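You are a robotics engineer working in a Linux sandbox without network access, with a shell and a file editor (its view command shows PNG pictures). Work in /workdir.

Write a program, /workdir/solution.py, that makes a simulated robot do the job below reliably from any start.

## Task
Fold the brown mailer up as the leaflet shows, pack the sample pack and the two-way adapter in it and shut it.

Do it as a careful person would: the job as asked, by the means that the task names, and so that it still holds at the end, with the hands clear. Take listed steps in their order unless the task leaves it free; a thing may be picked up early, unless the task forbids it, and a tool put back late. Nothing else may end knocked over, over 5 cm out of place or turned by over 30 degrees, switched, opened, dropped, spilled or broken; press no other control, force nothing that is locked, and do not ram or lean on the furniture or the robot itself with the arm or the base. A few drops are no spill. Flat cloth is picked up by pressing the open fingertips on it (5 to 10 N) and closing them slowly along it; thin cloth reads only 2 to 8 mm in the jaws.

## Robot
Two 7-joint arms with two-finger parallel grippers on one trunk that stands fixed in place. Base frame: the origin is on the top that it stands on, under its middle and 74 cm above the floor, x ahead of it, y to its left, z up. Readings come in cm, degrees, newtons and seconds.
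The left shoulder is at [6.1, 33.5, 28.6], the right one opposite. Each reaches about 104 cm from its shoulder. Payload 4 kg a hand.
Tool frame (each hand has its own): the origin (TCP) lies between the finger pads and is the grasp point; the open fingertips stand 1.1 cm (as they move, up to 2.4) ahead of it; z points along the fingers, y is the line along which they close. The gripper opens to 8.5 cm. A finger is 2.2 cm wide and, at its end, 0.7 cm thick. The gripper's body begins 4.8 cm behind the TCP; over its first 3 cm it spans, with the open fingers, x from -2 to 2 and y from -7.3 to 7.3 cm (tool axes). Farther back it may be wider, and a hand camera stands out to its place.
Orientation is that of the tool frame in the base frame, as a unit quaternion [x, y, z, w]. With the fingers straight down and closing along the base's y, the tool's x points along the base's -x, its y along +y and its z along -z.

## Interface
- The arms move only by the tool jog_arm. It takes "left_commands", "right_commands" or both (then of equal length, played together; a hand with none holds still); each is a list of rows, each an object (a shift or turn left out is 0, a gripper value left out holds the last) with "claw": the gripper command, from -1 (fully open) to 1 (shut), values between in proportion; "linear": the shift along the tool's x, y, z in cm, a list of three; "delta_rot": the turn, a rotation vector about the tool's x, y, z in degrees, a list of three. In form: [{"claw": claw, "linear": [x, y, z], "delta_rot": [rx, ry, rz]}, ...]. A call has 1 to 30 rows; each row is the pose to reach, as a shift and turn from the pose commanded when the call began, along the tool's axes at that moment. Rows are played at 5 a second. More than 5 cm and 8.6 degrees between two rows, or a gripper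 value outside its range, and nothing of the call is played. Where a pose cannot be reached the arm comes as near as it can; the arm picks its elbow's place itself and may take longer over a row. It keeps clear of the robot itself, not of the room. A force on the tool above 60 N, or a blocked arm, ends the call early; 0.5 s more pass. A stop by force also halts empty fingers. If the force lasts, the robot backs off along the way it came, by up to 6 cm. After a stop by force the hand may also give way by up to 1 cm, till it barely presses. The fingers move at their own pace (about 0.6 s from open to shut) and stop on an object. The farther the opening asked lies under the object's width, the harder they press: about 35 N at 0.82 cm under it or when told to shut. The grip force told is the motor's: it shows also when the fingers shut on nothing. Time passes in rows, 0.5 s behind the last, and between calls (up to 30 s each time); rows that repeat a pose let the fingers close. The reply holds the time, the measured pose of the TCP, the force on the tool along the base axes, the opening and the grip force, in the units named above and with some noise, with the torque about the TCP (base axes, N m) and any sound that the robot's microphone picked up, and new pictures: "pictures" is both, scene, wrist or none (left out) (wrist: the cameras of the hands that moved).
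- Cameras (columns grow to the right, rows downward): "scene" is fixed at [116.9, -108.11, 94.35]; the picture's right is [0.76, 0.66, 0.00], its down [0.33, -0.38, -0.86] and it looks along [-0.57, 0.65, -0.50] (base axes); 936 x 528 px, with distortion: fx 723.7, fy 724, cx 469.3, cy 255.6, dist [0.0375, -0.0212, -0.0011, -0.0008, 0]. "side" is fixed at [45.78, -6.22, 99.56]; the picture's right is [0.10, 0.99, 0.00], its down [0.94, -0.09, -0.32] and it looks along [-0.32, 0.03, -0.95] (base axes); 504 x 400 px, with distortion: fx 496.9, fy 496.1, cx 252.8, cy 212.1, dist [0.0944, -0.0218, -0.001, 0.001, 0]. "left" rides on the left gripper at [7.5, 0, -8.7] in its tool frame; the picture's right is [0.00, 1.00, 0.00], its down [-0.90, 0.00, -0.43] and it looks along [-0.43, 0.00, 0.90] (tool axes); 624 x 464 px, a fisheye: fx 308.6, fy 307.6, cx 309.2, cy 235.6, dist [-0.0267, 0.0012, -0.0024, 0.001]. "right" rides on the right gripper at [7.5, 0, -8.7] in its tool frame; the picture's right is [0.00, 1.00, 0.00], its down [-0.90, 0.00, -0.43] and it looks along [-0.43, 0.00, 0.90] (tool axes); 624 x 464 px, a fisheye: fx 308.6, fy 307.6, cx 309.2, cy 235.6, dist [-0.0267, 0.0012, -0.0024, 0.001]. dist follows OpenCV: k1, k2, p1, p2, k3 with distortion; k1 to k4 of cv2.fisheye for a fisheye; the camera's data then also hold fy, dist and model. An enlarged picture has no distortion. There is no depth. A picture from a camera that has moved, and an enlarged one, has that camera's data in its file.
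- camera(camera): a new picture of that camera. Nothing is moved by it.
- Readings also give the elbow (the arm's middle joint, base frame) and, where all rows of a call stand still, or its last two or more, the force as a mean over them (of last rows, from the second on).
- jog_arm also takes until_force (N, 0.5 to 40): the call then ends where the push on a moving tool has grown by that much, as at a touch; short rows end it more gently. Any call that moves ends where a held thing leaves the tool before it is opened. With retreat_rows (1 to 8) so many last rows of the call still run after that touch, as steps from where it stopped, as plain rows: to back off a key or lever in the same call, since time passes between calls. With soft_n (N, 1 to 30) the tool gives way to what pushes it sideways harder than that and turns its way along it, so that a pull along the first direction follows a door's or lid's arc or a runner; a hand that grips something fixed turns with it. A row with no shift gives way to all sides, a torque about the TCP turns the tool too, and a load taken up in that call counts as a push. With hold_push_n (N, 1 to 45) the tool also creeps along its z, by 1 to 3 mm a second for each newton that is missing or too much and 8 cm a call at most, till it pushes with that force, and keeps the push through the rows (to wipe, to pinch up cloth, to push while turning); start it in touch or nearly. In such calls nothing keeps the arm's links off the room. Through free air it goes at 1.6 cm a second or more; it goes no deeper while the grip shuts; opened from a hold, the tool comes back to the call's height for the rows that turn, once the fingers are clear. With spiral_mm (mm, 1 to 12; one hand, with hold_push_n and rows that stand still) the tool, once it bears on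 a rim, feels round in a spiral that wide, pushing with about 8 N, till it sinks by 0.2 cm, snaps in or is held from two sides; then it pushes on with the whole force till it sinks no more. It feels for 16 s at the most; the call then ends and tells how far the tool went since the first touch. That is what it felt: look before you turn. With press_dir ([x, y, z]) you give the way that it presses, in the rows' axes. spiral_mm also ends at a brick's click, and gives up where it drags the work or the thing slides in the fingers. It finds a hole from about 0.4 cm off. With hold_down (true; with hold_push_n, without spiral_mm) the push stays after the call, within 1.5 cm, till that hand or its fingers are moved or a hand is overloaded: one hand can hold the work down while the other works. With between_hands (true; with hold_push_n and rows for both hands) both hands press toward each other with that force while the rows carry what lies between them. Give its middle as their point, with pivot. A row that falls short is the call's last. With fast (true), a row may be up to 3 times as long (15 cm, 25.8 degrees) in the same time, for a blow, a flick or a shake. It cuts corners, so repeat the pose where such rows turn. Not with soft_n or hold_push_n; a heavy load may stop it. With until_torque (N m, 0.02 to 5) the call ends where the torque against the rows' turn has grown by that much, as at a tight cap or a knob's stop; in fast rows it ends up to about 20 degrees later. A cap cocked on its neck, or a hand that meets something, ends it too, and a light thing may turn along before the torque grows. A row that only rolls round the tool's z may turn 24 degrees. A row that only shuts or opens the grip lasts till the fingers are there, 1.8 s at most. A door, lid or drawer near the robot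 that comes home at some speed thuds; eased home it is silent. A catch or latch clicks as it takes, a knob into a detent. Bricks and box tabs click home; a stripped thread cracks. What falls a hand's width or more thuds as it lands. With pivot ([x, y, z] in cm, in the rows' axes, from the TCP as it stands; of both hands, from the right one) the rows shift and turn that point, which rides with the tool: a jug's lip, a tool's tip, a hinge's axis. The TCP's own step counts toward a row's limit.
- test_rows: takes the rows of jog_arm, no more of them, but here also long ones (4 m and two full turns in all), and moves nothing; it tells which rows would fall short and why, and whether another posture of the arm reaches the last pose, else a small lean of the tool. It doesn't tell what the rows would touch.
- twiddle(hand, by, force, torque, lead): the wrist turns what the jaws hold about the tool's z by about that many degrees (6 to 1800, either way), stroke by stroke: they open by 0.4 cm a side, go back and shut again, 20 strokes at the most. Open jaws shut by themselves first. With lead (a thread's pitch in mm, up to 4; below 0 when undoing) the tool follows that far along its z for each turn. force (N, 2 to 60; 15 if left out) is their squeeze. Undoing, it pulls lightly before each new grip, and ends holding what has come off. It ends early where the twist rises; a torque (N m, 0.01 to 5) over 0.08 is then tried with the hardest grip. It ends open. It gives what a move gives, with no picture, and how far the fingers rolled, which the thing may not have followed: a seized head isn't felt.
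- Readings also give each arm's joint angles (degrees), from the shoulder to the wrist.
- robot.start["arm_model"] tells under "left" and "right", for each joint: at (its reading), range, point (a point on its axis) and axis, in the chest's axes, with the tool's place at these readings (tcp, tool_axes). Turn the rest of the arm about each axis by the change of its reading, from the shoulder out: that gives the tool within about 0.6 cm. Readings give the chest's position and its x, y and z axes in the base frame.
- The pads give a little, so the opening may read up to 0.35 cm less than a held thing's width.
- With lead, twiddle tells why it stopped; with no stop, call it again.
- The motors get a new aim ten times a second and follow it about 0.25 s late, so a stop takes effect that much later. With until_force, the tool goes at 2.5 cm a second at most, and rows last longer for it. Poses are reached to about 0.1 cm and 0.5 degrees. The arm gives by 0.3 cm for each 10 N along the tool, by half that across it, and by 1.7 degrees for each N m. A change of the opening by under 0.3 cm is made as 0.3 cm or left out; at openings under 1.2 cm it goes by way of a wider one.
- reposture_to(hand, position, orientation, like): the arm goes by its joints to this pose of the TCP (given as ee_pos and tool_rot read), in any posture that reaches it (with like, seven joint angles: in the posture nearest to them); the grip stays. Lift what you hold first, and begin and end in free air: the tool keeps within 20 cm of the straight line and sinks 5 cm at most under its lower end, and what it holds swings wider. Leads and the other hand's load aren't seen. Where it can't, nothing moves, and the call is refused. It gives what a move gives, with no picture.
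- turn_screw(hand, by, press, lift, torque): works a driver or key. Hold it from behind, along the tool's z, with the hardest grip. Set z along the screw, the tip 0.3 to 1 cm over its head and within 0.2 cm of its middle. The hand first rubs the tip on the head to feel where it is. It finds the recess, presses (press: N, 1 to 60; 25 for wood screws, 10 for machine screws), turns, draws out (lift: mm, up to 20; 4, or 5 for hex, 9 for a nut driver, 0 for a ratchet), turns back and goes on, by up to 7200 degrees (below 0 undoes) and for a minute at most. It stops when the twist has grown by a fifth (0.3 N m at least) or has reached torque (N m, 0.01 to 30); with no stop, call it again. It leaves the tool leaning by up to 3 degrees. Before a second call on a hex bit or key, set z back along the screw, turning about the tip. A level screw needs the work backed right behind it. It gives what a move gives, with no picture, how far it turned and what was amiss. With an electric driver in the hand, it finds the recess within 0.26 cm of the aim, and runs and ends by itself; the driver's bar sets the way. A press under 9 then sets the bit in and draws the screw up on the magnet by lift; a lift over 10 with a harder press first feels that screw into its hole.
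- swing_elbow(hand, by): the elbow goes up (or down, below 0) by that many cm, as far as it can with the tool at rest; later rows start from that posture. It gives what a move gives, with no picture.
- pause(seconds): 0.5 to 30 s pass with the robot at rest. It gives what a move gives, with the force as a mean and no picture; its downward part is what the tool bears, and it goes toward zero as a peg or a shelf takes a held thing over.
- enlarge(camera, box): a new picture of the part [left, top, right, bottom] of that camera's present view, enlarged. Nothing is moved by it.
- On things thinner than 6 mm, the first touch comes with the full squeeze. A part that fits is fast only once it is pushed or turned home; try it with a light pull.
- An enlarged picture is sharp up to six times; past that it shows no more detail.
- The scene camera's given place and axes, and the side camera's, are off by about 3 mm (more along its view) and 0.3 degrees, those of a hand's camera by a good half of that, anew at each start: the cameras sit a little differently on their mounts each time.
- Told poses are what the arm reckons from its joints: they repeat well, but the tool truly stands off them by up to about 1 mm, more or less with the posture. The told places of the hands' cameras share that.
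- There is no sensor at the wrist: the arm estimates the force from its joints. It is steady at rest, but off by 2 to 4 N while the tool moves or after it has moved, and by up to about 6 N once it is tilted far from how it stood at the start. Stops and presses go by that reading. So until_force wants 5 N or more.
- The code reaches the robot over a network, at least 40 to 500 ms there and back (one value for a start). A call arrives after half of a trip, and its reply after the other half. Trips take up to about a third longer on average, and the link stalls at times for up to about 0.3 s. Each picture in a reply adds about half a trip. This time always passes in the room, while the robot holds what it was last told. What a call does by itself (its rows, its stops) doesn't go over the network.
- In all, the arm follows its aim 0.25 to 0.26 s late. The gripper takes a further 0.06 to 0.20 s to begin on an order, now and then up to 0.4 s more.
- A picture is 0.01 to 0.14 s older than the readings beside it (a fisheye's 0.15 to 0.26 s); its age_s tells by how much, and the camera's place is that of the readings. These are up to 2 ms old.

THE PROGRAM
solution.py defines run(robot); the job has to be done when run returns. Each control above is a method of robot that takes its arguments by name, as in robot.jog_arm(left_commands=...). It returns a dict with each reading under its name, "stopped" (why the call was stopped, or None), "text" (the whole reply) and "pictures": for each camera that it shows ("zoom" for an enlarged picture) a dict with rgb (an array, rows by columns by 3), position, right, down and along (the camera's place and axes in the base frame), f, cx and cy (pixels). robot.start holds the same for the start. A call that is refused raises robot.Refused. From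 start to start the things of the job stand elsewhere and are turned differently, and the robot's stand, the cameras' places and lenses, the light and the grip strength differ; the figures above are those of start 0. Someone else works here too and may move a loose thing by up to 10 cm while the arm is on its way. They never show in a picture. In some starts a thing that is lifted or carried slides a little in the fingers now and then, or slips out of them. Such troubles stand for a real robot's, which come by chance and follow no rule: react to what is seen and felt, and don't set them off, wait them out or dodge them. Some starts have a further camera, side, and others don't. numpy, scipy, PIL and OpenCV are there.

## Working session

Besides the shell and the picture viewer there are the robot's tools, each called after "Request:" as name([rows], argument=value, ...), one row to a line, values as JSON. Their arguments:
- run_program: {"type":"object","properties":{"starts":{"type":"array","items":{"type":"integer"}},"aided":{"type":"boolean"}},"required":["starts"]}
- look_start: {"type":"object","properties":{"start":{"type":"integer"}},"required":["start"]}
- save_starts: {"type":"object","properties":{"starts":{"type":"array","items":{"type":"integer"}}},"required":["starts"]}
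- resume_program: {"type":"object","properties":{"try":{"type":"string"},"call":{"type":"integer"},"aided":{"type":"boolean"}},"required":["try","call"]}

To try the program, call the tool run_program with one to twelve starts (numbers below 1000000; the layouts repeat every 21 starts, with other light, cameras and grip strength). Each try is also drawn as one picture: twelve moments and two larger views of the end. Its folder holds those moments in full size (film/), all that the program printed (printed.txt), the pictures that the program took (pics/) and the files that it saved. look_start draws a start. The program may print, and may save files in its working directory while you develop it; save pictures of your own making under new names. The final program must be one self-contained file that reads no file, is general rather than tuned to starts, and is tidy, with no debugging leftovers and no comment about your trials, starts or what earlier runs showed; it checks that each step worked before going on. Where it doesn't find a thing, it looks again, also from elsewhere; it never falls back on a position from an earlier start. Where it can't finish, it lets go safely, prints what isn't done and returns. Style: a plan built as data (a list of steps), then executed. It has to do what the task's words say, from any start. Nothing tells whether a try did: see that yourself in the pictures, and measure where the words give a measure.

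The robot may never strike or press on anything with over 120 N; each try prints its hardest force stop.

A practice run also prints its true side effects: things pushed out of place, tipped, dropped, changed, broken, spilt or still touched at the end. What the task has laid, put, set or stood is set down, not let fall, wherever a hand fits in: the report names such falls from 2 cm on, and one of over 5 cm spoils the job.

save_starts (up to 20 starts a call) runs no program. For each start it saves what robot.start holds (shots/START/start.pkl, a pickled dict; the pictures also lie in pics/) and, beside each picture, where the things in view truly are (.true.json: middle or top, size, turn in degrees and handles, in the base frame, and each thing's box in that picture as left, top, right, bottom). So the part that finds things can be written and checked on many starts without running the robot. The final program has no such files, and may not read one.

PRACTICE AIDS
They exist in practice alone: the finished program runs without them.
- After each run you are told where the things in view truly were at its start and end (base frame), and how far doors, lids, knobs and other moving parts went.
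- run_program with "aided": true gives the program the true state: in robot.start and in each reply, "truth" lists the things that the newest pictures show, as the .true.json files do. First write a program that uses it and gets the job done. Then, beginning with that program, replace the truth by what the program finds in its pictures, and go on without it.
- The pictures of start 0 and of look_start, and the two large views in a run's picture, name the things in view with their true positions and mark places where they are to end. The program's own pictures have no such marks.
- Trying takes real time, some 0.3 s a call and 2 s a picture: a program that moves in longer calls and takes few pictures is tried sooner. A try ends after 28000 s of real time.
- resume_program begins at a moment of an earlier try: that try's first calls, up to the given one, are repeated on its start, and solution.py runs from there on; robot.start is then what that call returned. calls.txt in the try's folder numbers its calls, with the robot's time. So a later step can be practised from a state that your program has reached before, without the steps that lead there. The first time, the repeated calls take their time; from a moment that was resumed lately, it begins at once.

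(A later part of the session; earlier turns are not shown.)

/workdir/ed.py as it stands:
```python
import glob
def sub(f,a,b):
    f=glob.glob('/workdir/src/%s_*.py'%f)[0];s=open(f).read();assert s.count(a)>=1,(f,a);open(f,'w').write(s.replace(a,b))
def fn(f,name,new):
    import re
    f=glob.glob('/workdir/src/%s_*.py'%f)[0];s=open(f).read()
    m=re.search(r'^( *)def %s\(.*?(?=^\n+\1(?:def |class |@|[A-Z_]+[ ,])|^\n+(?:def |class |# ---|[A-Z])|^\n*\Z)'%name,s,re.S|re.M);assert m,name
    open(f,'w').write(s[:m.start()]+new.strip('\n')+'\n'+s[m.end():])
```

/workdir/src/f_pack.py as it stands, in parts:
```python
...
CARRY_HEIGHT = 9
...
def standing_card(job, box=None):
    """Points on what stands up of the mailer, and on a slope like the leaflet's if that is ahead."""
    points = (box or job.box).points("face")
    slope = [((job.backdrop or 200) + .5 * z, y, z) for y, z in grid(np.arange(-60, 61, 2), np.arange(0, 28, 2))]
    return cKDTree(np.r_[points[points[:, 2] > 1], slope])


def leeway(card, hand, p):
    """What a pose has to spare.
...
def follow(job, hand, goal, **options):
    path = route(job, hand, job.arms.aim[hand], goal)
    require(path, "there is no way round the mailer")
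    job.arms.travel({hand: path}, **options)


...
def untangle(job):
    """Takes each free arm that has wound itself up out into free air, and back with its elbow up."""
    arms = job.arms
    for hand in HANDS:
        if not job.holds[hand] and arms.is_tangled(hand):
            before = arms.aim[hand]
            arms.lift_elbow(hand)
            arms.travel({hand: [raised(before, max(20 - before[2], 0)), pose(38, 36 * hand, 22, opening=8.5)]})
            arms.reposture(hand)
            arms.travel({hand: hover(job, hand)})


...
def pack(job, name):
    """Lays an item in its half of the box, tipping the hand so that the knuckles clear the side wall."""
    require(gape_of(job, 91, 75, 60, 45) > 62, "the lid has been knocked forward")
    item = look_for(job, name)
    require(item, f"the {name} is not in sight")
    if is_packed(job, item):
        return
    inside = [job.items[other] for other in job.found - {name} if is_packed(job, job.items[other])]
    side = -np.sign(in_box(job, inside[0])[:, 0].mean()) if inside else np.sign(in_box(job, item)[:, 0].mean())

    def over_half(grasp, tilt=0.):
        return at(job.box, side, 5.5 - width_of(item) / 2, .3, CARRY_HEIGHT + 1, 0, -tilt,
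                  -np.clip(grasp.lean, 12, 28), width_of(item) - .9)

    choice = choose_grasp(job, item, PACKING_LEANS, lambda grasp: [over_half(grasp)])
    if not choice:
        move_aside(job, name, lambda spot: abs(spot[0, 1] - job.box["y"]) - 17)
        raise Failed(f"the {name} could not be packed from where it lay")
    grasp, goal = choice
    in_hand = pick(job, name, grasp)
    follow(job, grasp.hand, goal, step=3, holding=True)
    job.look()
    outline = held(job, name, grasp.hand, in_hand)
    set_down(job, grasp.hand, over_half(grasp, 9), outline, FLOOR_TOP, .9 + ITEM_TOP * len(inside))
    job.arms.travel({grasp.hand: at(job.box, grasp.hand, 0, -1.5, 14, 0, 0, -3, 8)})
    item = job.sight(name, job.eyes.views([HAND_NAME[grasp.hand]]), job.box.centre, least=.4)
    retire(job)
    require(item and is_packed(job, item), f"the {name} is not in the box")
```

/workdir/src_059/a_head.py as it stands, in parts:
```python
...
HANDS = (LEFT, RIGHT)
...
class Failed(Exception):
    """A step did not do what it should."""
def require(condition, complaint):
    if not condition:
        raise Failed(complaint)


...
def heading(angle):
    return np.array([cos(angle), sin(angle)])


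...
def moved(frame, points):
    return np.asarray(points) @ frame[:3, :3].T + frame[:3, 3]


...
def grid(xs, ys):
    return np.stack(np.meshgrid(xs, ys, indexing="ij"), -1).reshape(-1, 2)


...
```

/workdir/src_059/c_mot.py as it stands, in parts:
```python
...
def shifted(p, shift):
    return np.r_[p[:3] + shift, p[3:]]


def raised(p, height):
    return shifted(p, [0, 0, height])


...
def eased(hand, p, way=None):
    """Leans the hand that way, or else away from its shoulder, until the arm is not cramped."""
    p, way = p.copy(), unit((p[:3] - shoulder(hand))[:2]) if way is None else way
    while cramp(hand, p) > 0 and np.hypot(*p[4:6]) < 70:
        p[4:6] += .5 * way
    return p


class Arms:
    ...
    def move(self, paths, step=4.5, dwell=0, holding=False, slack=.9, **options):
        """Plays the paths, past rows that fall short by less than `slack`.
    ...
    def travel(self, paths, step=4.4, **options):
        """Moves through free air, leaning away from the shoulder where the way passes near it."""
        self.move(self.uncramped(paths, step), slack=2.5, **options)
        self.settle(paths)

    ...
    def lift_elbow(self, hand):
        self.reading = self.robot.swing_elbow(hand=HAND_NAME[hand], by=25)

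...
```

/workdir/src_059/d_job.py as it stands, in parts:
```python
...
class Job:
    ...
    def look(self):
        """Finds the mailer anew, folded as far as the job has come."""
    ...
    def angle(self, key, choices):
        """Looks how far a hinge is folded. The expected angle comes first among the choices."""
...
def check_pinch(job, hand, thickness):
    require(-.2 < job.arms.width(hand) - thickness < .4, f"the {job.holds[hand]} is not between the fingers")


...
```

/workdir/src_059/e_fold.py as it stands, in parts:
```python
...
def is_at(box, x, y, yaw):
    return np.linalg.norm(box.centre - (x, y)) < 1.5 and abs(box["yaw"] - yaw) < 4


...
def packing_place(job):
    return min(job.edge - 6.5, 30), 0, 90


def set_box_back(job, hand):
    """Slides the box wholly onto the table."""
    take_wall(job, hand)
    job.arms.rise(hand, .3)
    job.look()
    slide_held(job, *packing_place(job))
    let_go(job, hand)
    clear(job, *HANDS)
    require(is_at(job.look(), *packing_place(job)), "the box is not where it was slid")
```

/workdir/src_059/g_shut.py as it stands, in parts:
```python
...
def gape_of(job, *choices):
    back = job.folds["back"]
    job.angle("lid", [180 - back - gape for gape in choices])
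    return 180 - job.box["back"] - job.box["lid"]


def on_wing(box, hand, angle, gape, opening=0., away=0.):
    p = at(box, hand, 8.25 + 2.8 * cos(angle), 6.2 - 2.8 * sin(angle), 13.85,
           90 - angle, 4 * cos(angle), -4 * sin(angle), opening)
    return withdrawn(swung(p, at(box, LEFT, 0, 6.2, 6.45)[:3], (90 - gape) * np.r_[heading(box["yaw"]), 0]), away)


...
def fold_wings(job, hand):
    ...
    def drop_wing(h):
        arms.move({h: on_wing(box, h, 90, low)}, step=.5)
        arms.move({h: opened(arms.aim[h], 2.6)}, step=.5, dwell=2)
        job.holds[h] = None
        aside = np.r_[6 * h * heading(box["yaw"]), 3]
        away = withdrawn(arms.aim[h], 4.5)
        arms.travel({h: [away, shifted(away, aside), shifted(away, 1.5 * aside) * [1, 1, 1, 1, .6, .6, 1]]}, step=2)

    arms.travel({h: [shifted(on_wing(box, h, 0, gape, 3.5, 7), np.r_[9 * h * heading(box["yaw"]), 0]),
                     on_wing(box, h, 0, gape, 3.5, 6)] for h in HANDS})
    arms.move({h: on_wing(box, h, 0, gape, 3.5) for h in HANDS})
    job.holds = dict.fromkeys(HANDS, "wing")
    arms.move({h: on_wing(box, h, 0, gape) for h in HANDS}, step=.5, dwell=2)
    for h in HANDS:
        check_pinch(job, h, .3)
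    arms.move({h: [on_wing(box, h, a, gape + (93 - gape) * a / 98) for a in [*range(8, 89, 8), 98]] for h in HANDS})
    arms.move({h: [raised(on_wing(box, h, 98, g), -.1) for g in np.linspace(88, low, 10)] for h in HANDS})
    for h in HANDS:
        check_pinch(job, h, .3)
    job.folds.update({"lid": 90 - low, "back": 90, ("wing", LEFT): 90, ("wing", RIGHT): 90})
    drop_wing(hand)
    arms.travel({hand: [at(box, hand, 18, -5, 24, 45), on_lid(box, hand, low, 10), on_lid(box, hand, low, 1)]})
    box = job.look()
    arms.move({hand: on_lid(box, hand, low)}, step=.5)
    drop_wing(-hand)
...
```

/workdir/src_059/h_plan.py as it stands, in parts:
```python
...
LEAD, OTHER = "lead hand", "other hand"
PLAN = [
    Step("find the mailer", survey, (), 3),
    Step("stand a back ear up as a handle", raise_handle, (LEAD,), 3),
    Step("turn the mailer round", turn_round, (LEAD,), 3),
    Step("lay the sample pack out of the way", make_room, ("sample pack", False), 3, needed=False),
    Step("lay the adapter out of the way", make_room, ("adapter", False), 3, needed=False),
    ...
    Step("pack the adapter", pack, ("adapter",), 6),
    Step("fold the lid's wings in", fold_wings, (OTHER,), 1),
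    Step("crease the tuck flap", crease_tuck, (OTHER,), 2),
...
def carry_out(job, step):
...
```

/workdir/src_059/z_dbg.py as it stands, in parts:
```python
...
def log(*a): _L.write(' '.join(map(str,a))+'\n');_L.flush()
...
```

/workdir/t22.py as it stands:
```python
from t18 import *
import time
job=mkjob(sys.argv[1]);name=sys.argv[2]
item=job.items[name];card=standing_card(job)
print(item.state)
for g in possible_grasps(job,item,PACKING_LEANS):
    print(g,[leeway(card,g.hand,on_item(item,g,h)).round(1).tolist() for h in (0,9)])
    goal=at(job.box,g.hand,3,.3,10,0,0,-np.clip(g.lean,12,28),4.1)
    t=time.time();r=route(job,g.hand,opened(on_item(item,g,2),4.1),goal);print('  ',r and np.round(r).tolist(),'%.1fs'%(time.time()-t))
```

```bash
cd /workdir && cat > e2.py <<'EOF'
from ed import *
fn('f','route','''
def route(job, hand, start, goal, tolerance=.1):
    """The shortest way for a hand, straight or by one turning point or over the lid, if there is any."""
    card = standing_card(job)

    def level(p, z):
        return raised(p, max(z - p[2], 0))

    def length(a, b):
        return np.linalg.norm((b - a)[:3]) + .15 * abs(b - a)[3:6].sum()

    def is_free(a, b):
        poses = np.linspace(a, b, 2 + int(length(a, b) / 2.5))
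        return all((leeway(card, hand, eased(hand, p)) > needed).all() for p in poses)

    first, last = level(start, CARRY_HEIGHT), level(goal, CARRY_HEIGHT)
    spare = [leeway(card, hand, eased(hand, p)) for p in (start, goal, first, last)]
    needed = np.min([*spare[:2], *np.maximum(spare[2:], 0), [1.4, 2.5, 0, 0, 0, 0, 0]], 0) - tolerance
    ways = [[], [level(start, 28), level(goal, 28)]]
    ways += [[np.r_[x, y, CARRY_HEIGHT + 1, like[3:]]] for like in (start, goal)
             for x, y in grid([16, 23, 30, 37, 43], np.arange(-48, 49, 8))]
    ways = [[first, *way, last] for way in ways]
    for way in sorted(ways, key=lambda way: sum(map(length, way, way[1:])) + 20 * (way[-2][0] > job.edge - 3)):
        if all(map(is_free, way, way[1:])):
            return way + [goal]
    return None
''')
sub('f','''    path = route(job, hand, job.arms.aim[hand], goal)
    require(path, "there is no way round the mailer")''','''    path = route(job, hand, job.arms.aim[hand], goal) or route(job, hand, job.arms.aim[hand], goal, .8)
    require(path, "there is no way round the mailer")''')
EOF
PYTHONPATH=. python3 e2.py && python3 t22.py 63.1074:20 "sample pack" | cut -c1-200; sed -n 28,62p src/f_pack.py
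```

```text
{'x': np.float64(23.681463860599454), 'y': np.float64(-30.055663317704514), 'z': 0, 'yaw': np.float64(92.12781587168372), 'pitch': 0}
Grasp(hand=-1, facing=np.float64(92.12781587168371), lean=34) [[1.3, 8.1, 2.7, 29.2, 1.8, 86.3, 121.0], [1.3, 8.1, 11.7, 32.4, 3.0, 69.5, 121.0]]
   [[24.0, -30.0, 9.0, 92.0, -1.0, 34.0, 4.0], [30.0, -32.0, 10.0, 92.0, -1.0, 34.0, 4.0], [30.0, -3.0, 10.0, -1.0, 28.0, -0.0, 4.0], [30.0, -3.0, 10.0, -1.0, 28.0, -0.0, 4.0]] 0.1s
Grasp(hand=-1, facing=np.float64(-87.87218412831629), lean=40) [[15.7, 7.0, 1.4, 29.2, 0.6, 84.6, 118.3], [13.1, 7.1, 10.4, 32.4, 1.2, 69.5, 118.3]]
   [[24.0, -30.0, 9.0, -88.0, 1.0, -40.0, 4.0], [30.0, -16.0, 10.0, -88.0, 1.0, -40.0, 4.0], [30.0, -3.0, 10.0, -1.0, 28.0, -0.0, 4.0], [30.0, -3.0, 10.0, -1.0, 28.0, -0.0, 4.0]] 0.1s
Grasp(hand=1, facing=np.float64(-87.87218412831629), lean=6) [[11.6, 6.9, 7.6, 29.1, 3.1, 42.4, 149.1], [12.4, 6.9, 16.6, 32.2, 2.0, 31.9, 149.1]]
   [[24.0, -30.0, 9.0, -88.0, 0.0, -6.0, 4.0], [30.0, -16.0, 10.0, -88.0, 0.0, -6.0, 4.0], [30.0, 3.0, 10.0, -1.0, 12.0, -0.0, 4.0], [30.0, 3.0, 10.0, -1.0, 12.0, -0.0, 4.0]] 0.1s
Grasp(hand=1, facing=np.float64(-87.87218412831629), lean=0) [[10.3, 7.0, 8.4, 29.0, 6.4, 55.6, 148.5], [12.0, 7.0, 17.4, 32.2, 5.2, 45.4, 148.5]]
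   [[24.0, -30.0, 9.0, -88.0, 0.0, -0.0, 4.0], [30.0, -16.0, 10.0, -88.0, 0.0, -0.0, 4.0], [30.0, 3.0, 10.0, -1.0, 12.0, -0.0, 4.0], [30.0, 3.0, 10.0, -1.0, 12.0, -0.0, 4.0]] 0.1s
Grasp(hand=1, facing=np.float64(92.12781587168371), lean=34) [[1.3, 8.1, 2.7, 29.2, 22.7, 107.3, 0.6], [1.3, 8.1, 11.7, 32.4, 23.3, 104.7, 0.6]]
   [[24.0, -30.0, 9.0, 92.0, -1.0, 34.0, 4.0], [30.0, -32.0, 10.0, 92.0, -1.0, 34.0, 4.0], [30.0, 3.0, 10.0, -1.0, 28.0, -0.0, 4.0], [30.0, 3.0, 10.0, -1.0, 28.0, -0.0, 4.0]] 0.1s
    return np.array([(card.query(whole[:, :3])[0] - whole[:, 3]).min(),
                     (cdist(balls[:, :3], POSTS[:, :3]) - balls[:, 3:] - POSTS[:, 3]).min(),
                     moved(tool, (7.5, 0, -10.5))[2] - 4, (balls @ [1, 0, .35, -1]).min() + 11,
                     min(span - 25.29, 72 - span), 118 - bend, 162 - abs(winding(hand, p))])


def route(job, hand, start, goal, tolerance=.1):
    """The shortest way for a hand, straight or by one turning point or over the lid, if there is any."""
    card = standing_card(job)

    def level(p, z):
        return raised(p, max(z - p[2], 0))

    def length(a, b):
        return np.linalg.norm((b - a)[:3]) + .15 * abs(b - a)[3:6].sum()

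    def is_free(a, b):
        poses = np.linspace(a, b, 2 + int(length(a, b) / 2.5))
        return all((leeway(card, hand, eased(hand, p)) > needed).all() for p in poses)

    first, last = level(start, CARRY_HEIGHT), level(goal, CARRY_HEIGHT)
    spare = [leeway(card, hand, eased(hand, p)) for p in (start, goal, first, last)]
    needed = np.min([*spare[:2], *np.maximum(spare[2:], 0), [1.4, 2.5, 0, 0, 0, 0, 0]], 0) - tolerance
    ways = [[], [level(start, 28), level(goal, 28)]]
    ways += [[np.r_[x, y, CARRY_HEIGHT + 1, like[3:]]] for like in (start, goal)
             for x, y in grid([16, 23, 30, 37, 43], np.arange(-48, 49, 8))]
    ways = [[first, *way, last] for way in ways]
    for way in sorted(ways, key=lambda way: sum(map(length, way, way[1:])) + 20 * (way[-2][0] > job.edge - 3)):
        if all(map(is_free, way, way[1:])):
            return way + [goal]
    return None


def follow(job, hand, goal, **options):
    path = route(job, hand, job.arms.aim[hand], goal) or route(job, hand, job.arms.aim[hand], goal, .8)
```

```bash
cd /workdir && cat src/b_vis.py
```

```text
# ---------------------------------------------------------------- the things' shapes and colours

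def ramp(value, low, high):
    return np.clip((value - low) / (high - low), 0, 1)


def tints(rgb):
    """Brightness, red over blue and green over both, the last two as shares of the whole."""
    red, green, blue = np.moveaxis(rgb, -1, 0)
    total = red + green + blue + 15
    return total / 3, (red - blue) / total, (green - (red + blue) / 2) / total


def is_card(rgb):
    light, warm, green = tints(rgb)
    return ramp(warm, .05, .10) * ramp(green, -.04, -.02) * ramp(green, .07, .05) * ramp(light, 30, 45)


def is_blue(rgb):
    light, warm, green = tints(rgb)
    return ramp(warm, -.10, -.18) * ramp(green, .07, .04) * ramp(light, 25, 40)


def is_white(rgb):
    light, warm, green = tints(rgb)
    return ramp(light, 105, 150) * ramp(abs(warm), .10, .07) * ramp(abs(green), .06, .04)


def is_table(rgb):
    light, warm, green = tints(rgb)
    return ramp(light, 150, 120) * ramp(abs(warm), .10, .07) * ramp(abs(green), .05, .03)


class Part:
    """A convex prism; with a parent, it turns up about a hinge that runs across `outward`."""

    def __init__(self, outline, top=.3, bottom=0., parent=None, hinge=(0, 0), outward=(1, 0)):
        corners = cv2.convexHull(np.float32(outline))[:, 0].astype(float)
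        sides = np.roll(corners, -1, 0) - corners
        normals = unit(sides[:, ::-1] * [1, -1])
        self.parent, self.corners = parent, corners
        self.hinge, self.axis = np.r_[hinge, .15], np.array([outward[1], -outward[0], 0])
        self.normals = np.r_[lifted(normals, 0), [[0, 0, 1], [0, 0, -1]]]
        self.offsets = np.r_[(normals * corners).sum(1), top, -bottom]
        lines = [(np.r_[a, z], np.r_[b, 0]) for a, b in zip(corners, sides) for z in (bottom, top)]
        lines += [(np.r_[a, bottom], np.array([0, 0, top - bottom])) for a in corners]
        rim = [(a + b * (k + .5) / n, unit(b)) for a, b in lines
               for n in [int(np.linalg.norm(b) / .7)] for k in range(n)]
        self.rim, self.tangents = map(np.array, zip(*rim))
        face = lifted(grid(*[np.arange(a + .6, b, 1.1) for a, b in zip(corners.min(0), corners.max(0))]), top)
        self.face = face[(face @ self.normals[:-2].T < self.offsets[:-2] - .35).all(1)]

    def hit(self, origin, rays, limit):
        speed, room = rays @ self.normals.T, self.offsets - self.normals @ origin
        with np.errstate(divide="ignore", invalid="ignore"):
            reach = room / speed
        enter = np.where(speed < 0, reach, 0).max(1)
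        leave = np.where(speed >= 0, reach, np.inf).min(1)
        return enter < np.minimum(leave, limit)


def mailer_parts():
    parts = {
        "floor": Part(rectangle(-9.33, 9.33, -5.9, 5.9)),
        "front": Part(rectangle(-9, 9, -12.2, -5.9), parent="floor", hinge=(0, -5.9), outward=(0, -1)),
        "back": Part(rectangle(-9, 9, 5.9, 12.2), parent="floor", hinge=(0, 5.9), outward=(0, 1)),
        "lid": Part(rectangle(-8.25, 8.25, 12.2, 23.63), parent="back", hinge=(0, 12.2), outward=(0, 1)),
        "tuck": Part(symmetric([(7.75, 23.63), (7.75, 27.35), (7.16, 28.76), (5.75, 29.35)]),
                     parent="lid", hinge=(0, 23.63), outward=(0, 1)),
    }
    ear = [(9, 6.2), (14.1, 6.2), (14.4, 6.5), (14.4, 10.4), (11.95, 11.75), (9, 12.03)]
    wing = [(8.25, 23.05), (13.6, 21.1), (13.6, 17.4), (12.05, 14.74), (10.67, 13.4), (9.28, 12.6), (8.25, 12.43)]
    for h in HANDS:
        for name, outline, parent, hinge in (
                ("front ear", [(x, -y) for x, y in ear], "front", 9),
                ("back ear", ear, "back", 9),
                ("wing", wing, "lid", 8.25),
                ("outer", rectangle(9.33, 15.63, -6.1, 6.1), "floor", 9.33),
                ("ridge", rectangle(15.63, 16.3, -5.9, 5.9), ("outer", h), 15.63),
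                ("inner", [(16.3, -5.63), (22.45, -5.35), (22.45, 5.35), (16.3, 5.63)], ("ridge", h), 16.3)):
            parts[name, h] = Part([(h * x, y) for x, y in outline],
                                  parent=parent, hinge=(h * hinge, 0), outward=(h, 0))
    return parts


class Thing:
    """A shape with a colour. Its state holds its place and the angle of each hinge."""

    def __init__(self, name, parts, colour):
        self.name, self.parts, self.colour = name, parts, colour
        self.state = dict.fromkeys(["x", "y", "z", "yaw", "pitch"] + [k for k in parts if parts[k].parent], 0.)

    def __getitem__(self, key):
        return self.state[key]

    def varied(self, changes):
        other = copy.copy(self)
        other.state = {**self.state, **changes}
        return other

    def at(self, x, y, yaw):
        return self.varied({"x": x, "y": y, "yaw": yaw})

    @property
    def centre(self):
        return np.array([self["x"], self["y"]])

    @property
    def place(self):
        return np.array([self["x"], self["y"], self["yaw"]])

    def frames(self):
        rotation = turn([0, 0, self["yaw"]]) @ turn([0, self["pitch"], 0])
        frames = {None: rigid(rotation, [self["x"], self["y"], self["z"]])}
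        for key, part in self.parts.items():
            swing = turn(part.axis * self.state.get(key, 0))
            frames[key] = frames[part.parent] @ rigid(swing, part.hinge - swing @ part.hinge)
        return frames

    def points(self, kind, keys=None):
        frames = self.frames()
        return np.concatenate([moved(frames[k], getattr(self.parts[k], kind)) for k in keys or self.parts])

    def tangents(self):
        frames = self.frames()
        return np.concatenate([p.tangents @ frames[k][:3, :3].T for k, p in self.parts.items()])

    def hit(self, origin, targets, limit=np.inf):
        """Whether the rays from the origin through the targets meet the thing; the targets are at 1."""
        frames, found = self.frames(), np.zeros(len(targets), bool)
        for key, part in self.parts.items():
            rotation, shift = frames[key][:3, :3], frames[key][:3, 3]
            found |= part.hit((origin - shift) @ rotation, (targets - origin) @ rotation, limit)
        return found

    def branch(self, key):
        """The part and all that hang on it."""
        return [key] + [k for child, p in self.parts.items() if p.parent == key for k in self.branch(child)]


# ---------------------------------------------------------------- seeing

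TABLE_GREY = 58


def white_balance(views):
    """The gains that make the table grey in one camera's views. It is the darkest thing near the robot."""
    colours = np.concatenate([view.near_table() for view in views])
    if len(colours) < 100:
        return np.ones(3)
    darkest = colours[np.argsort(colours.sum(1))][len(colours) // 20:len(colours) // 4].mean(0)
    return np.clip(darkest.mean() / darkest, .8, 1.25)


class View:
    """One picture with its camera, corrected by `mount` and `gains`, and the balls that stand for the robot in it."""

    def __init__(self, name, picture, mount, gains, balls):
        self.name, self.picture, self.balls, self.screens = name, picture, balls, []
        self.place(mount)
        self.develop(gains)

    def develop(self, gains):
        """Takes the colour cast out, and brings an underexposed scene picture up to the table's usual grey."""
        rgb = self.picture["rgb"]
        self.rgb = np.float32(rgb * gains ** ramp(rgb, 255., 215.))
        table = self.near_table() if self.name == "scene" else []
        grey = np.percentile(table.mean(1), 35) if len(table) > 50 else TABLE_GREY
        if grey < .7 * TABLE_GREY:
            self.rgb *= TABLE_GREY / max(grey, 8)

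    def near_table(self):
        """The colours seen on the table near the robot."""
        points = lifted(grid(np.arange(6, 28), np.arange(-48, 49, 2)), 0)
        return self.colours(points)[self.sees(points)]

    def past(self, screen):
        """The same view, blind to what a known thing hides."""
        other = copy.copy(self)
        other.screens = self.screens + [screen]
        return other

    def place(self, mount):
        axes = np.array([self.picture[k] for k in ("right", "down", "along")])
        self.origin = self.picture["position"] + mount[:3] @ axes
        self.axes = turn(mount[3:]).T @ axes

    def pixels(self, points):
        lens = self.picture
        x, y, z = np.moveaxis((points - self.origin) @ self.axes.T, -1, 0)
        k = lens.get("dist")
        if lens.get("model") == "fisheye":
            radius = np.hypot(x, y) + 1e-9
            angle = np.minimum(np.arctan2(radius, z), 1.5)
            scale = angle * np.polyval([*k[3::-1], 1], angle ** 2) / radius
            a, b = x * scale, y * scale
        else:
            a, b = np.clip([x, y] / np.maximum(z, 1e-3), -1.2, 1.2)
            if k is not None:
                r2 = a * a + b * b
                scale = np.polyval([k[4], k[1], k[0], 1], r2)
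                a, b = (a * scale + 2 * k[2] * a * b + k[3] * (r2 + 2 * a * a),
                        b * scale + 2 * k[3] * a * b + k[2] * (r2 + 2 * b * b))
        return lens["f"] * a + lens["cx"], lens.get("fy", lens["f"]) * b + lens["cy"]

    def colours(self, points):
        u, v = (np.float32(c).reshape(len(points), -1) for c in self.pixels(points))
        return cv2.remap(self.rgb, u, v, cv2.INTER_LINEAR).reshape(points.shape)

    def sees(self, points):
        """Whether the points are in the picture and not behind the robot."""
        u, v = self.pixels(points)
        rows, columns = self.rgb.shape[:2]
        seen = (u > 6) & (u < columns - 7) & (v > 6) & (v < rows - 7)
        if self.picture.get("model") == "fisheye":
            seen &= np.hypot(u - columns / 2, v - rows / 2) < .48 * columns
        rays, centres = points[seen] - self.origin, self.balls[:, :3] - self.origin
        along = unit(rays) @ centres.T
        nearest = np.clip(along, 0, np.linalg.norm(rays, axis=1)[:, None])
        misses = (centres ** 2).sum(1) - 2 * nearest * along + nearest ** 2
        seen[seen] = (misses > self.balls[:, 3] ** 2).all(1)
        for screen in self.screens:
            seen[seen] = ~screen.hit(self.origin, points[seen], .98)
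        return seen

    def outline(self, thing):
        """The visible points of the thing's silhouette: their indices, places and outward normals."""
        points = thing.points("rim")
        index = np.flatnonzero(self.sees(points))
        points = points[index]
        normals = unit(np.cross(points - self.origin, thing.tangents()[index]))
        normals[thing.hit(self.origin, points + .03 * normals)] *= -1
        keep = thing.hit(self.origin, points - .25 * normals)
        for distance in (.03, .35, .7):
            keep &= ~thing.hit(self.origin, points + distance * normals)
        return index[keep], points[keep], normals[keep]

    def edges(self, thing, reach):
        """For each silhouette point, how far out the picture shows the edge, and how surely."""
        index, points, normals = self.outline(thing)
        if len(index) < 4:
            return index[:0], points[:0], normals[:0], np.zeros(0), np.zeros(0)
        pixel = np.linalg.norm(points - self.origin, axis=1) / self.picture["f"]
        count = int(min(reach / np.median(pixel), 40)) + 6
        offsets = np.arange(-count, count + 1) * pixel[:, None]
        colours = self.colours(points[:, None] + offsets[..., None] * normals[:, None])
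        inside = cv2.blur(thing.colour(cv2.blur(colours, (3, 1))), (2, 1))
        gate = inside[:, 2:-5] * (1 - inside[:, 6:-1])
        slope = np.linalg.norm(colours[:, 2:] - colours[:, :-2], axis=-1)
        merit = gate * slope[:, 3:-2] / (1 + (offsets[:, 4:-3] / reach) ** 2)
        rows, best = np.arange(len(index)), merit.argmax(1)
        around = np.stack([slope[rows, best + 3 + k] for k in range(-2, 3)], 1) ** 2 + 1e-6
        offset = offsets[rows, best + 4] + pixel * (around @ np.arange(-2, 3)) / around.sum(1)
        return index, points, normals, offset, gate[rows, best] * ramp(slope[rows, best + 3], 5, 20)


def evidence(views, colour, points):
    """For each point: in how many views it has the colour, and in how many it plainly has not."""
    has, lacks = np.zeros((2, len(points)))
    for view in views:
        seen = view.sees(points)
        if seen.any():
            match = colour(view.colours(points[seen]))
            has[seen] += match
            lacks[seen] += 1 - match
    return has, lacks


def search(thing, views, xs, ys, yaws, ring=False, keep=1):
    """The places, on a grid of 1 cm, where the thing's colour best fills its shape."""
    shape = thing.at(0, 0, 0)
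    inner = shape.points("face")
    inner = inner[::1 + len(inner) // 400]
    outer = np.zeros((0, 3))
    if ring:
        outer = grid(np.arange(-30, 31), np.arange(-30, 35)).astype(float)
        gap = np.linalg.norm(outer[:, None] - shape.points("rim")[:, :2], axis=-1).min(1)
        outer = lifted(outer, inner[:, 2].min() * .7)
        outer = outer[(gap > 1.5) & (gap < 2.6) & ~shape.hit(np.array([0, 0, 1e4]), outer)]
    points, signs = np.r_[inner, outer], np.r_[np.ones(len(inner)), -np.ones(len(outer))]
    margin = int(np.linalg.norm(points[:, :2], axis=1).max()) + 2
    xs, ys = (np.arange(int(a) - margin, int(b) + margin + 1) for a, b in (xs, ys))
    levels, layers = np.round(points[:, 2] / 1.5), []
    for level in np.unique(levels):
        for sign in np.unique(signs[levels == level]):
            chosen = points[(levels == level) & (signs == sign)]
            has, lacks = evidence(views, thing.colour, lifted(grid(xs, ys), chosen[:, 2].mean()))
            worth = has - 1.5 * lacks if sign > 0 else .3 * lacks - has
            layers.append((chosen[:, :2], np.float32(worth / (has + lacks + 1)).reshape(len(xs), len(ys))))
    scores = []
    for yaw in yaws:
        score = 0
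        for chosen, worth in layers:
            kernel = np.zeros((2 * margin + 1,) * 2, np.float32)
            cells = np.round(chosen @ turn([0, 0, yaw])[:2, :2].T).astype(int) + margin
            np.add.at(kernel, tuple(cells.T), 1)
            score = score + cv2.matchTemplate(worth, kernel, cv2.TM_CCORR)
        scores.append(score)
    scores, found = np.array(scores), []
    for _ in range(keep):
        k, i, j = np.unravel_index(scores.argmax(), scores.shape)
        found.append(thing.at(xs[margin + i], ys[margin + j], yaws[k]))
        scores[:, max(i - 5, 0):i + 6, max(j - 5, 0):j + 6] = -np.inf
    return found


def fit(thing, views, doubts, mounts=None, reaches=(2, 1.2, .7, .4, .3)):
    """Pulls the thing's silhouette onto the edges in the pictures.

    `doubts` names the free entries of its state with how far each may be off. With `mounts`,
    the cameras' corrections are found as well and written there.
    """
    keys, names = list(doubts), sorted({view.name for view in views})
    spreads = [doubts[k] for k in keys]
    for name in names:
        size = (1 if name in HAND_NAME.values() else 2) * (.17 if mounts else .04)
        spreads += [size] * 6
    prior = np.diag(np.array(spreads, float) ** -2)
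    start, change = thing, np.zeros(len(spreads))
    for reach in reaches:
        rim = thing.points("rim")
        motion = np.stack([thing.varied({k: thing[k] + .01}).points("rim") - rim for k in keys], -1) / .01
        rows, targets, weights = [], [], []
        for view in views:
            index, points, normals, offset, sure = view.edges(thing, reach)
            row = np.zeros((len(index), len(spreads)))
            row[:, :len(keys)] = np.einsum("pi,pik->pk", normals, motion[index])
            first = len(keys) + 6 * names.index(view.name)
            row[:, first:first + 3] = -normals @ view.axes.T
            row[:, first + 3:first + 6] = -np.radians(np.cross(points - view.origin, normals) @ view.axes.T)
            pixel = np.linalg.norm(points - view.origin, axis=1) / view.picture["f"]
            rows.append(row), targets.append(offset), weights.append(sure / (.1 ** 2 + pixel ** 2))
        rows, targets, weights = np.concatenate(rows), np.concatenate(targets), np.concatenate(weights)
        step = np.zeros(len(spreads))
        for scale in np.array([1, .5, .3, .3]) * reach:
            weighted = rows.T * weights / (1 + ((targets - rows @ step) / scale) ** 2) ** 2
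            step = np.linalg.solve(weighted @ rows + prior, weighted @ targets - prior @ change)
        if not mounts:
            step[len(keys):] = 0
        change += step
        thing = start.varied({k: start[k] + change[i] for i, k in enumerate(keys)})
        if mounts:
            for i, name in enumerate(names):
                mounts[name] = mounts[name] + step[len(keys) + 6 * i:][:6]
            for view in views:
                view.place(mounts[view.name])
    return thing


def support(thing, views):
    """The share of the thing's visible silhouette that the pictures bear out."""
    found = [view.edges(thing, .4)[3:] for view in views]
    offset, sure = (np.concatenate(column) for column in zip(*found))
    return np.sum((sure > .4) & (abs(offset) < .3)) / (len(sure) + 8)


def credit(item, views):
    """How well a block stands out in the pictures: by its edges, its own colour and another one all round it."""
    rim = item.points("rim")
    around = rim + 1.6 * lifted(unit(rim[:, :2] - item.centre), 0)
    around[:, 2] = item["z"]
    has, lacks = evidence(views, item.colour, item.points("face"))
    stray, bare = evidence([view.past(item) for view in views], item.colour, around)
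    return (support(item, views) ** .5 * ramp(has.sum() / (has + lacks + .05).sum(), .4, .75)
            * ramp(stray.sum() / (stray + bare + .02).sum(), .3, .1) * ramp((bare > .5).mean(), .25, .65))


def likeliest(thing, views, choices, keys):
    """Of several variations of the thing's state, the one whose parts `keys` best explain the pictures."""
    options = [thing.varied(choice) for choice in choices]
    points = np.concatenate([option.points("face", keys) for option in options])
    points = points[::1 + len(points) // 2500]
    scores = np.zeros(len(options))
    for view in views:
        seen = points[view.sees(points)]
        if len(seen):
            match = 2 * thing.colour(view.colours(seen)) - 1
            scores += [match @ option.hit(view.origin, seen) for option in options]
    return options[np.flatnonzero(scores >= scores.max() - 2)[0]]


def chain(points, radius):
    """Balls (x, y, z, radius) that cover a line through the points."""
    pieces = [np.linspace(a, b, 2 + int(np.linalg.norm(np.subtract(a, b)) / radius))
              for a, b in zip(points, points[1:])]
    return lifted(np.concatenate(pieces), radius)


def tool_frame(reading, hand):
    name = HAND_NAME[hand]
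    return rigid(Rotation.from_quat(reading[name + "_tool_rot"]).as_matrix(), reading[name + "_ee_pos"])


def hand_balls(tool, opening, with_camera=True):
    balls = [chain(moved(tool, [(0, 0, -31), (0, 0, -16)]), 5.2)]
    for side in (1, -1):
        finger = [(0, side * (opening / 2 + .5), 1.2), (0, side * (opening / 2 + 1), -2), (0, side * 5.3, -6)]
        balls += [chain(moved(tool, finger), 1.7), chain(moved(tool, [(0, side * 2, -7), (0, side * 2, -13)]), 3.8)]
    if with_camera:
        balls.append(chain(moved(tool, [(7.5, -3.5, -10.5), (7.5, 3.5, -10.5), (-4, 0, -11)]), 2.8))
    return np.concatenate(balls)


def robot_balls(reading, camera):
    balls = [chain([(0, 0, 2), (0, 0, 10)], 5.5), chain([(0, 0, 10), (0, 0, 90)], 2.5)]
    for hand, name in HAND_NAME.items():
        tool = tool_frame(reading, hand)
        joints = [shoulder(hand) * [1, 1, 0], shoulder(hand), reading[name + "_elbow"], moved(tool, (0, 0, -31))]
        balls += [chain(joints, 5.6), hand_balls(tool, reading[name + "_width"], camera != name)]
    return np.concatenate(balls)
```

```bash
cd /workdir && cat xb.py; cat sm.py; tail -3 runs/063_start1074/calls.txt; ls *.py | tr '\n' ' '
```

```text
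"""xb.py FILE RUN.START:STEP:CALL ... : experiment build; FILE defines experiment(job,key)"""
import os,sys,glob,pickle,numpy as np
a=sys.argv[2:];src=''.join(open(f).read() for f in sorted(glob.glob('src/[a-y]_*.py')))
def pl(v): return {k:pl(x) for k,x in v.items()} if isinstance(v,dict) else v.tolist() if isinstance(v,(np.ndarray,np.generic)) else v
R={}
for s in a:
    r,step,call=s.split(':');n=r.split('.');run=glob.glob('runs/%03d_start%s'%(int(n[0]),n[1]))[0]
    res=pl(pickle.load(open(run+'/state%02d.pkl'%int(step),'rb')))
    call=int(int(call) or res['n']);res['n']=call;res['key']=s
    t=float([l.split()[1] for l in open(run+'/calls.txt') if int(l.split()[0])==call][0]);R[t]=res;print('resume',run[5:],'call',call,'t',t)
src=src.replace('def run(robot)','def run_final(robot)')+open('src/z_dbg.py').read()+f'\nRESUMES={R!r}\nNOSIDE=True\n'+'''
def side(job,hand,tag=''):
    s='right' if hand>0 else 'left';a=job.arms
    O,Tt,I=[_T[s+' '+p]['now'] for p in('outer wall','wall top','inner wall')]
    g=np.radians([O,O+Tt,O+Tt+I])
    log('S',tag,O,Tt,I,'tab %.2f %.2f'%(9.33+np.cos(g)@[6.3,.67,6.48],.15+np.sin(g)@[6.3,.67,6.48]),'z %.2f/%.2f'%(a.measured(hand)[2],a.aim[hand][2]),'F',a.force(hand).round(0),'w',a.width(hand),a.reading[HAND_NAME[hand]+'_grasp_force'],'click' in a.reading['text'])
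def run(robot):
    job=_S['job']=Job(_Spy(robot))
    s=RESUMES[min(RESUMES,key=lambda t:abs(t-robot.start['clock']))]
    job.box.state=s['box'];job.folds=s['folds'];job.holds=s['holds'];job.edge=s['edge'];job.table_end=s.get('table_end',s['edge']);job.backdrop=s.get('backdrop');job.lead=s['lead'];job.eyes.mounts={k:np.array(v) for k,v in s['mounts'].items()};job.eyes.cameras=s['cameras'];job.found=s['found'];_S['n']=s['n']
    for k,v in s['items'].items(): job.items[k].state=v
    job.saved_aim={h:np.array(v) for h,v in s['aim'].items()}
    log('== 0 experiment',s['key'])
    try: experiment(job,s['key'])
    except Failed as e: log('FAILED',e)
    log('END',_changes())
'''+open(sys.argv[1]).read()
open('solution.py','w').write(src);compile(src,'solution.py','exec')
import sys,glob,re
"""sm.py RUN.. : short summary; sm.py RUN s FROM [TO]: log of steps"""
a=sys.argv[1:]
def lines(n): n=n.split('.');f=glob.glob('runs/%03d_start%s'%(int(n[0]),n[1] if n[1:] else '*'))[0];return f,open(f+'/log.txt').read().split('\n')
clean=lambda l:re.sub(r' (fe|be|T|I|W|O)[LR][-+]\d+','',l).replace('<_angle','').replace('angle ','')
if len(a)>1 and a[1]=='s':
    st=-1
    for l in lines(a[0])[1]:
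        if l.startswith('== '): st=int(l.split()[1])
        if int(a[2])<=st<=int(a[-1]) and l: print(clean(l)[:200])
else:
  if not a: a=[sorted(glob.glob('runs/*'))[-1][5:8]]
  a=[d[5:8]+'.'+d[14:] for n in a for d in sorted(glob.glob('runs/%03d_*'%int(n)))]
  for n in a:
    f,L=lines(n);out=[];st=0;worst=(0,'');smin=(1,'');A=[];roll=[]
    for l in L:
        w=l.split()
        if l.startswith('== '): st=w[1]
        elif l.startswith(('!!','*','FAILED','DONE')): out.append(f'  [{st}] '+l[:210])
        elif l.startswith('E '): A.append('E'+w[1])
        elif l.startswith('A '): A.append(f"{w[1]}{float(w[2]):.0f}"+(f"({w[4]})" if w[4]!='None' and abs(float(w[2])-float(w[4]))>2.5 else ''))
        elif l.startswith('L '):
            smin=min(smin,(float(w[4][1:]),w[1]))
            if w[5]=='err': e=[float(x) for x in w[6].split(',')];worst=max(worst,(round((e[0]**2+e[1]**2)**.5,2),w[1]))
        elif l.startswith('I ') and 'None true' in l: A.append('lost:'+w[2]+w[1])
        if 'click' in l: A.append('CLICK'*l.count('click'))
    print(f[5:],'worst err',worst,'min support',smin);print('  '+' '.join(A).replace('CLICK','!'));print('\n'.join(out[:14]+out[14:][-2:]))
447 548.5 s jog_arm
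448 549.7 s jog_arm
449 550.9 s jog_arm
build.py cam.py cs.py e1.py e2.py e3.py e4.py e5.py e6.py ed.py edge.py geo.py lay.py lib0.py lib1.py lib2.py lv.py m.py mont.py p58.py p59.py p60.py sm.py solution.py st.py st_037.py t1.py t10.py t11.py t12.py t13.py t14.py t15.py t16.py t17.py t18.py t19.py t2.py t20.py t21.py t22.py t23.py t24.py t3.py t4.py t5.py t6.py t7.py t8.py t9.py top.py tr.py x1.py x2.py x3.py x4.py x5.py xb.py 
```

```bash
cd /workdir && cat > e1.py <<'EOF'
from ed import *
sub('e','''    require(is_at(job.look(), *packing_place(job)), "the box is not where it was slid")
''','''    require(is_at(job.look(), *packing_place(job)), "the box is not where it was slid")


def check_open_box(job):
    """Looks at the open box and slides it back to its place if it has been moved. Returns the lid's gape."""
    gape = gape_of(job, 91, 80, 70, 60, 45, 30)
    if any(job.holds.values()) or gape > 80 and not is_at(job.box, *packing_place(job)):
        set_box_back(job, job.lead)
    return gape
''')
sub('f','''require(gape_of(job, 91, 75, 60, 45) > 62,''','''require(check_open_box(job) > 62,''')
sub('g','''    arms = job.arms
    for h in HANDS:
        arms.lift_elbow(h)
    gape, box = gape_of(job, 91, 80, 70, 100), job.box
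    low = 43 if job.backdrop else 38
''','''    arms, gape = job.arms, check_open_box(job)
    wings = {h: job.angle(("wing", h), (82, 55, 28, 0)) if ("wing", h) in job.folds else 0 for h in HANDS}
    if gape < 48 and min(wings.values()) > 70:
        return
    box, low = job.box, 43 if job.backdrop else 38
''')
sub('g','''    arms.travel({h: [shifted(on_wing(box, h, 0, gape, 3.5, 7), np.r_[9 * h * heading(box["yaw"]), 0]),
                     on_wing(box, h, 0, gape, 3.5, 6)] for h in HANDS})
    arms.move({h: on_wing(box, h, 0, gape, 3.5) for h in HANDS})
    job.holds = dict.fromkeys(HANDS, "wing")
    arms.move({h: on_wing(box, h, 0, gape) for h in HANDS}, step=.5, dwell=2)
    for h in HANDS:
        check_pinch(job, h, .3)
    arms.move({h: [on_wing(box, h, a, gape + (93 - gape) * a / 98) for a in [*range(8, 89, 8), 98]] for h in HANDS})
''','''    for h in HANDS:
        arms.lift_elbow(h)
        job.folds["wing", h] = wings[h]
    arms.travel({h: [shifted(on_wing(box, h, wings[h], gape, 3.5, 7), np.r_[9 * h * heading(box["yaw"]), 0]),
                     on_wing(box, h, wings[h], gape, 3.5, 6)] for h in HANDS})
    arms.move({h: on_wing(box, h, wings[h], gape, 3.5) for h in HANDS})
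    job.holds = dict.fromkeys(HANDS, "wing")
    arms.move({h: on_wing(box, h, wings[h], gape) for h in HANDS}, step=.5, dwell=2)
    for h in HANDS:
        check_pinch(job, h, .3)
    arms.move({h: [on_wing(box, h, *k) for k in np.linspace((wings[h], gape), (98, 93), 13)[1:]] for h in HANDS})
''')
sub('h','''fold_wings, (OTHER,), 1)''','''fold_wings, (OTHER,), 3)''')
EOF
PYTHONPATH=. python3 e1.py && cat > x6.py <<'EOF'
_fw0=fold_wings
def experiment(job,key):
    job.arms.aim=job.saved_aim
    step=int(key.split(':')[1])
    if key.startswith('63.1074'):
        pass
    else:
        n={'c':0};cp=check_pinch
        def bad(job,hand,t):
            cp(job,hand,t);n['c']+=1
            if n['c']==FAILAT[key[:7]] and job.holds[hand]=='wing': raise Failed('forced')
        globals()['check_pinch']=bad
    for s in PLAN[step:]:
        if not carry_out(job,s): log('FAILED',s.what);break
    else: log('DONE')
FAILAT={'63.1019':3,'63.1034':1,'63.1036':4}
EOF
python3 xb.py x6.py 63.1074:22:0 63.1019:22:0 63.1034:22:0 63.1036:22:0
```

```text
resume 063_start1074 call 421 t 504.6
resume 063_start1019 call 407 t 640.0
resume 063_start1034 call 393 t 442.6
resume 063_start1036 call 391 t 437.2
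```

Request:
resume_program(try="063_start1074", call=421, aided=true)

```text
start 1074: the program ran to its end; ended at 623 s after 89 calls; force stops 0; side effects: none; picture: runs/064_start1074/film.png
truly, at the start (base frame, cm): brown mailer middle [18.3, -4.1, 0.2], turned 56.0 degrees; sample pack middle [23.7, -30.0, 1.0], turned 92.0 degrees; brown mailer inside top [18.0, -3.9, 0.3], turned 56.0 degrees; two-way adapter middle [20.6, 29.5, 1.0], turned 39.0 degrees; brown mailer right inner wall middle [29.1, 12.0, 0.2], turned to 0.0 degrees (shut 90.0, open 0.0); brown mailer right front ear middle [32.2, 0.5, 0.2], turned to -0.0 degrees (shut 90.0, open 0.0); brown mailer right wall top middle [27.2, 9.1, 0.2], turned to 0.0 degrees (shut 90.0, open 0.0); brown mailer right outer wall middle [25.3, 6.3, 0.2], turned to -0.0 degrees (shut 90.0, open 0.0); brown mailer right back ear middle [17.4, 10.5, 0.2], turned to 0.0 degrees (shut 90.0, open 0.0); brown mailer front wall middle [25.8, -9.2, 0.2], turned to 0.0 degrees (shut 90.0, open 0.0); brown mailer right lid wing middle [9.3, 14.7, 0.2], turned to 0.0 degrees (shut 90.0, open 0.0); brown mailer back wall middle [10.8, 1.0, 0.2], turned to -0.0 degrees (shut 90.0, open 0.0)
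truly, at the end (base frame, cm): brown mailer middle [29.0, 0.0, 0.2], turned 91.0 degrees; sample pack middle [29.1, -3.1, 1.3], turned 4.0 degrees; brown mailer inside top [28.6, 0.0, 0.3], turned 91.0 degrees; two-way adapter middle [30.0, 3.5, 1.3], turned -2.0 degrees; brown mailer right wall top middle [28.9, 9.0, 6.4], turned to 93.1 degrees (shut 90.0, open 0.0); brown mailer left wall top middle [29.1, -9.1, 6.4], turned to 93.1 degrees (shut 90.0, open 0.0); brown mailer right lid wing middle [28.8, 8.2, 4.1], turned to 89.0 degrees (shut 90.0, open 0.0); brown mailer right outer wall middle [28.9, 9.3, 3.3], turned to 89.6 degrees (shut 90.0, open 0.0); brown mailer left lid wing middle [29.0, -8.3, 4.1], turned to 87.9 degrees (shut 90.0, open 0.0); brown mailer left outer wall middle [29.1, -9.4, 3.3], turned to 89.6 degrees (shut 90.0, open 0.0); brown mailer right front ear middle [32.2, 9.0, 3.2], turned to 89.5 degrees (shut 90.0, open 0.0); brown mailer left front ear middle [32.4, -9.0, 3.2], turned to 89.5 degrees (shut 90.0, open 0.0); brown mailer right inner wall middle [28.9, 8.6, 3.3], turned to 86.3 degrees (shut 90.0, open 0.0); brown mailer left inner wall middle [29.1, -8.7, 3.3], turned to 87.3 degrees (shut 90.0, open 0.0); brown mailer right back ear middle [25.6, 8.9, 3.2], turned to 89.5 degrees (shut 90.0, open 0.0); brown mailer left back ear middle [25.8, -9.1, 3.2], turned to 89.5 degrees (shut 90.0, open 0.0)
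truly, parts that move: brown mailer right inner wall turns from 90 (shut) to 0 (open) degrees: 0 at the start, 0 to 110.6 on the way, 86.3 at the end; brown mailer right front ear turns from 90 (shut) to 0 (open) degrees: -0 at the start, -63.2 to 148.8 on the way, 89.5 at the end; brown mailer right wall top turns from 90 (shut) to 0 (open) degrees: 0 at the start, 0 to 98.5 on the way, 93.1 at the end; brown mailer right outer wall turns from 90 (shut) to 0 (open) degrees: -0 at the start, -0 to 90.4 on the way, 89.6 at the end; brown mailer right back ear turns from 90 (shut) to 0 (open) degrees: 0 at the start, 0 to 147.2 on the way, 89.5 at the end; brown mailer front wall turns from 90 (shut) to 0 (open) degrees: 0 at the start, 0 to 156.5 on the way, 89.5 at the end; brown mailer right lid wing turns from 90 (shut) to 0 (open) degrees: 0 at the start, 0 to 97.4 on the way, 89 at the end; brown mailer back wall turns from 90 (shut) to 0 (open) degrees: -0 at the start, -0 to 91.2 on the way, 90 at the end
```

Request:
resume_program(try="063_start1019", call=407, aided=true)

```text
start 1019: the program ran to its end; ended at 810 s after 94 calls; force stops 0; side effects: none; picture: runs/065_start1019/film.png
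truly, at the start (base frame, cm): brown mailer middle [19.4, 7.9, 0.2], turned 85.0 degrees; sample pack middle [19.5, -40.5, 1.0], turned 122.0 degrees; brown mailer inside top [19.0, 7.9, 0.3], turned 85.0 degrees; two-way adapter middle [22.9, 39.0, 1.0], turned 111.0 degrees; brown mailer right front ear middle [29.2, 18.7, 0.2], turned to -0.0 degrees (shut 90.0, open 0.0); brown mailer left front ear middle [27.3, -4.4, 0.2], turned to -0.0 degrees (shut 90.0, open 0.0); brown mailer right inner wall middle [21.0, 27.2, 0.2], turned to 0.0 degrees (shut 90.0, open 0.0); brown mailer front wall middle [28.4, 7.1, 0.2], turned to 0.0 degrees (shut 90.0, open 0.0); brown mailer right wall top middle [20.7, 23.8, 0.2], turned to 0.0 degrees (shut 90.0, open 0.0); brown mailer right outer wall middle [20.4, 20.4, 0.2], turned to -0.0 degrees (shut 90.0, open 0.0); brown mailer left outer wall middle [18.3, -4.6, 0.2], turned to -0.0 degrees (shut 90.0, open 0.0); brown mailer left wall top middle [18.0, -8.0, 0.2], turned to 0.0 degrees (shut 90.0, open 0.0); brown mailer left inner wall middle [17.7, -11.4, 0.2], turned to 0.0 degrees (shut 90.0, open 0.0); brown mailer right back ear middle [11.5, 20.2, 0.2], turned to 0.0 degrees (shut 90.0, open 0.0)
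truly, at the end (base frame, cm): brown mailer middle [29.4, -0.1, 0.2], turned 91.0 degrees; sample pack middle [29.5, -3.2, 1.3], turned -178.0 degrees; brown mailer inside top [29.0, -0.1, 0.3], turned 91.0 degrees; two-way adapter middle [28.4, 3.4, 1.3], turned 178.0 degrees; brown mailer left wall top middle [29.5, -9.1, 6.4], turned to 93.0 degrees (shut 90.0, open 0.0); brown mailer right wall top middle [29.3, 8.9, 6.4], turned to 93.0 degrees (shut 90.0, open 0.0); brown mailer left lid wing middle [29.4, -8.4, 4.1], turned to 87.9 degrees (shut 90.0, open 0.0); brown mailer right lid wing middle [29.2, 8.2, 4.1], turned to 89.0 degrees (shut 90.0, open 0.0); brown mailer right outer wall middle [29.3, 9.3, 3.3], turned to 89.6 degrees (shut 90.0, open 0.0); brown mailer left outer wall middle [29.5, -9.4, 3.3], turned to 89.6 degrees (shut 90.0, open 0.0); brown mailer right front ear middle [32.6, 9.0, 3.2], turned to 89.5 degrees (shut 90.0, open 0.0); brown mailer left front ear middle [32.8, -9.1, 3.2], turned to 89.5 degrees (shut 90.0, open 0.0); brown mailer left inner wall middle [29.5, -8.8, 3.3], turned to 87.4 degrees (shut 90.0, open 0.0); brown mailer right inner wall middle [29.3, 8.6, 3.3], turned to 86.3 degrees (shut 90.0, open 0.0); brown mailer left back ear middle [26.2, -9.1, 3.2], turned to 89.5 degrees (shut 90.0, open 0.0); brown mailer right back ear middle [26.0, 8.9, 3.2], turned to 89.5 degrees (shut 90.0, open 0.0)
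truly, parts that move: brown mailer right front ear turns from 90 (shut) to 0 (open) degrees: -0 at the start, -53.6 to 148.3 on the way, 89.5 at the end; brown mailer left front ear turns from 90 (shut) to 0 (open) degrees: -0 at the start, -53.6 to 148.4 on the way, 89.5 at the end; brown mailer right inner wall turns from 90 (shut) to 0 (open) degrees: 0 at the start, 0 to 112.1 on the way, 86.3 at the end; brown mailer front wall turns from 90 (shut) to 0 (open) degrees: 0 at the start, 0 to 153.6 on the way, 89.5 at the end; brown mailer right wall top turns from 90 (shut) to 0 (open) degrees: 0 at the start, 0 to 98.4 on the way, 93 at the end; brown mailer right outer wall turns from 90 (shut) to 0 (open) degrees: -0 at the start, -0 to 90.4 on the way, 89.6 at the end; brown mailer left outer wall turns from 90 (shut) to 0 (open) degrees: -0 at the start, -0 to 90.4 on the way, 89.6 at the end; brown mailer left wall top turns from 90 (shut) to 0 (open) degrees: 0 at the start, 0 to 98.1 on the way, 93 at the end
Trouble with 'fold the lid's wings in': forced.
```

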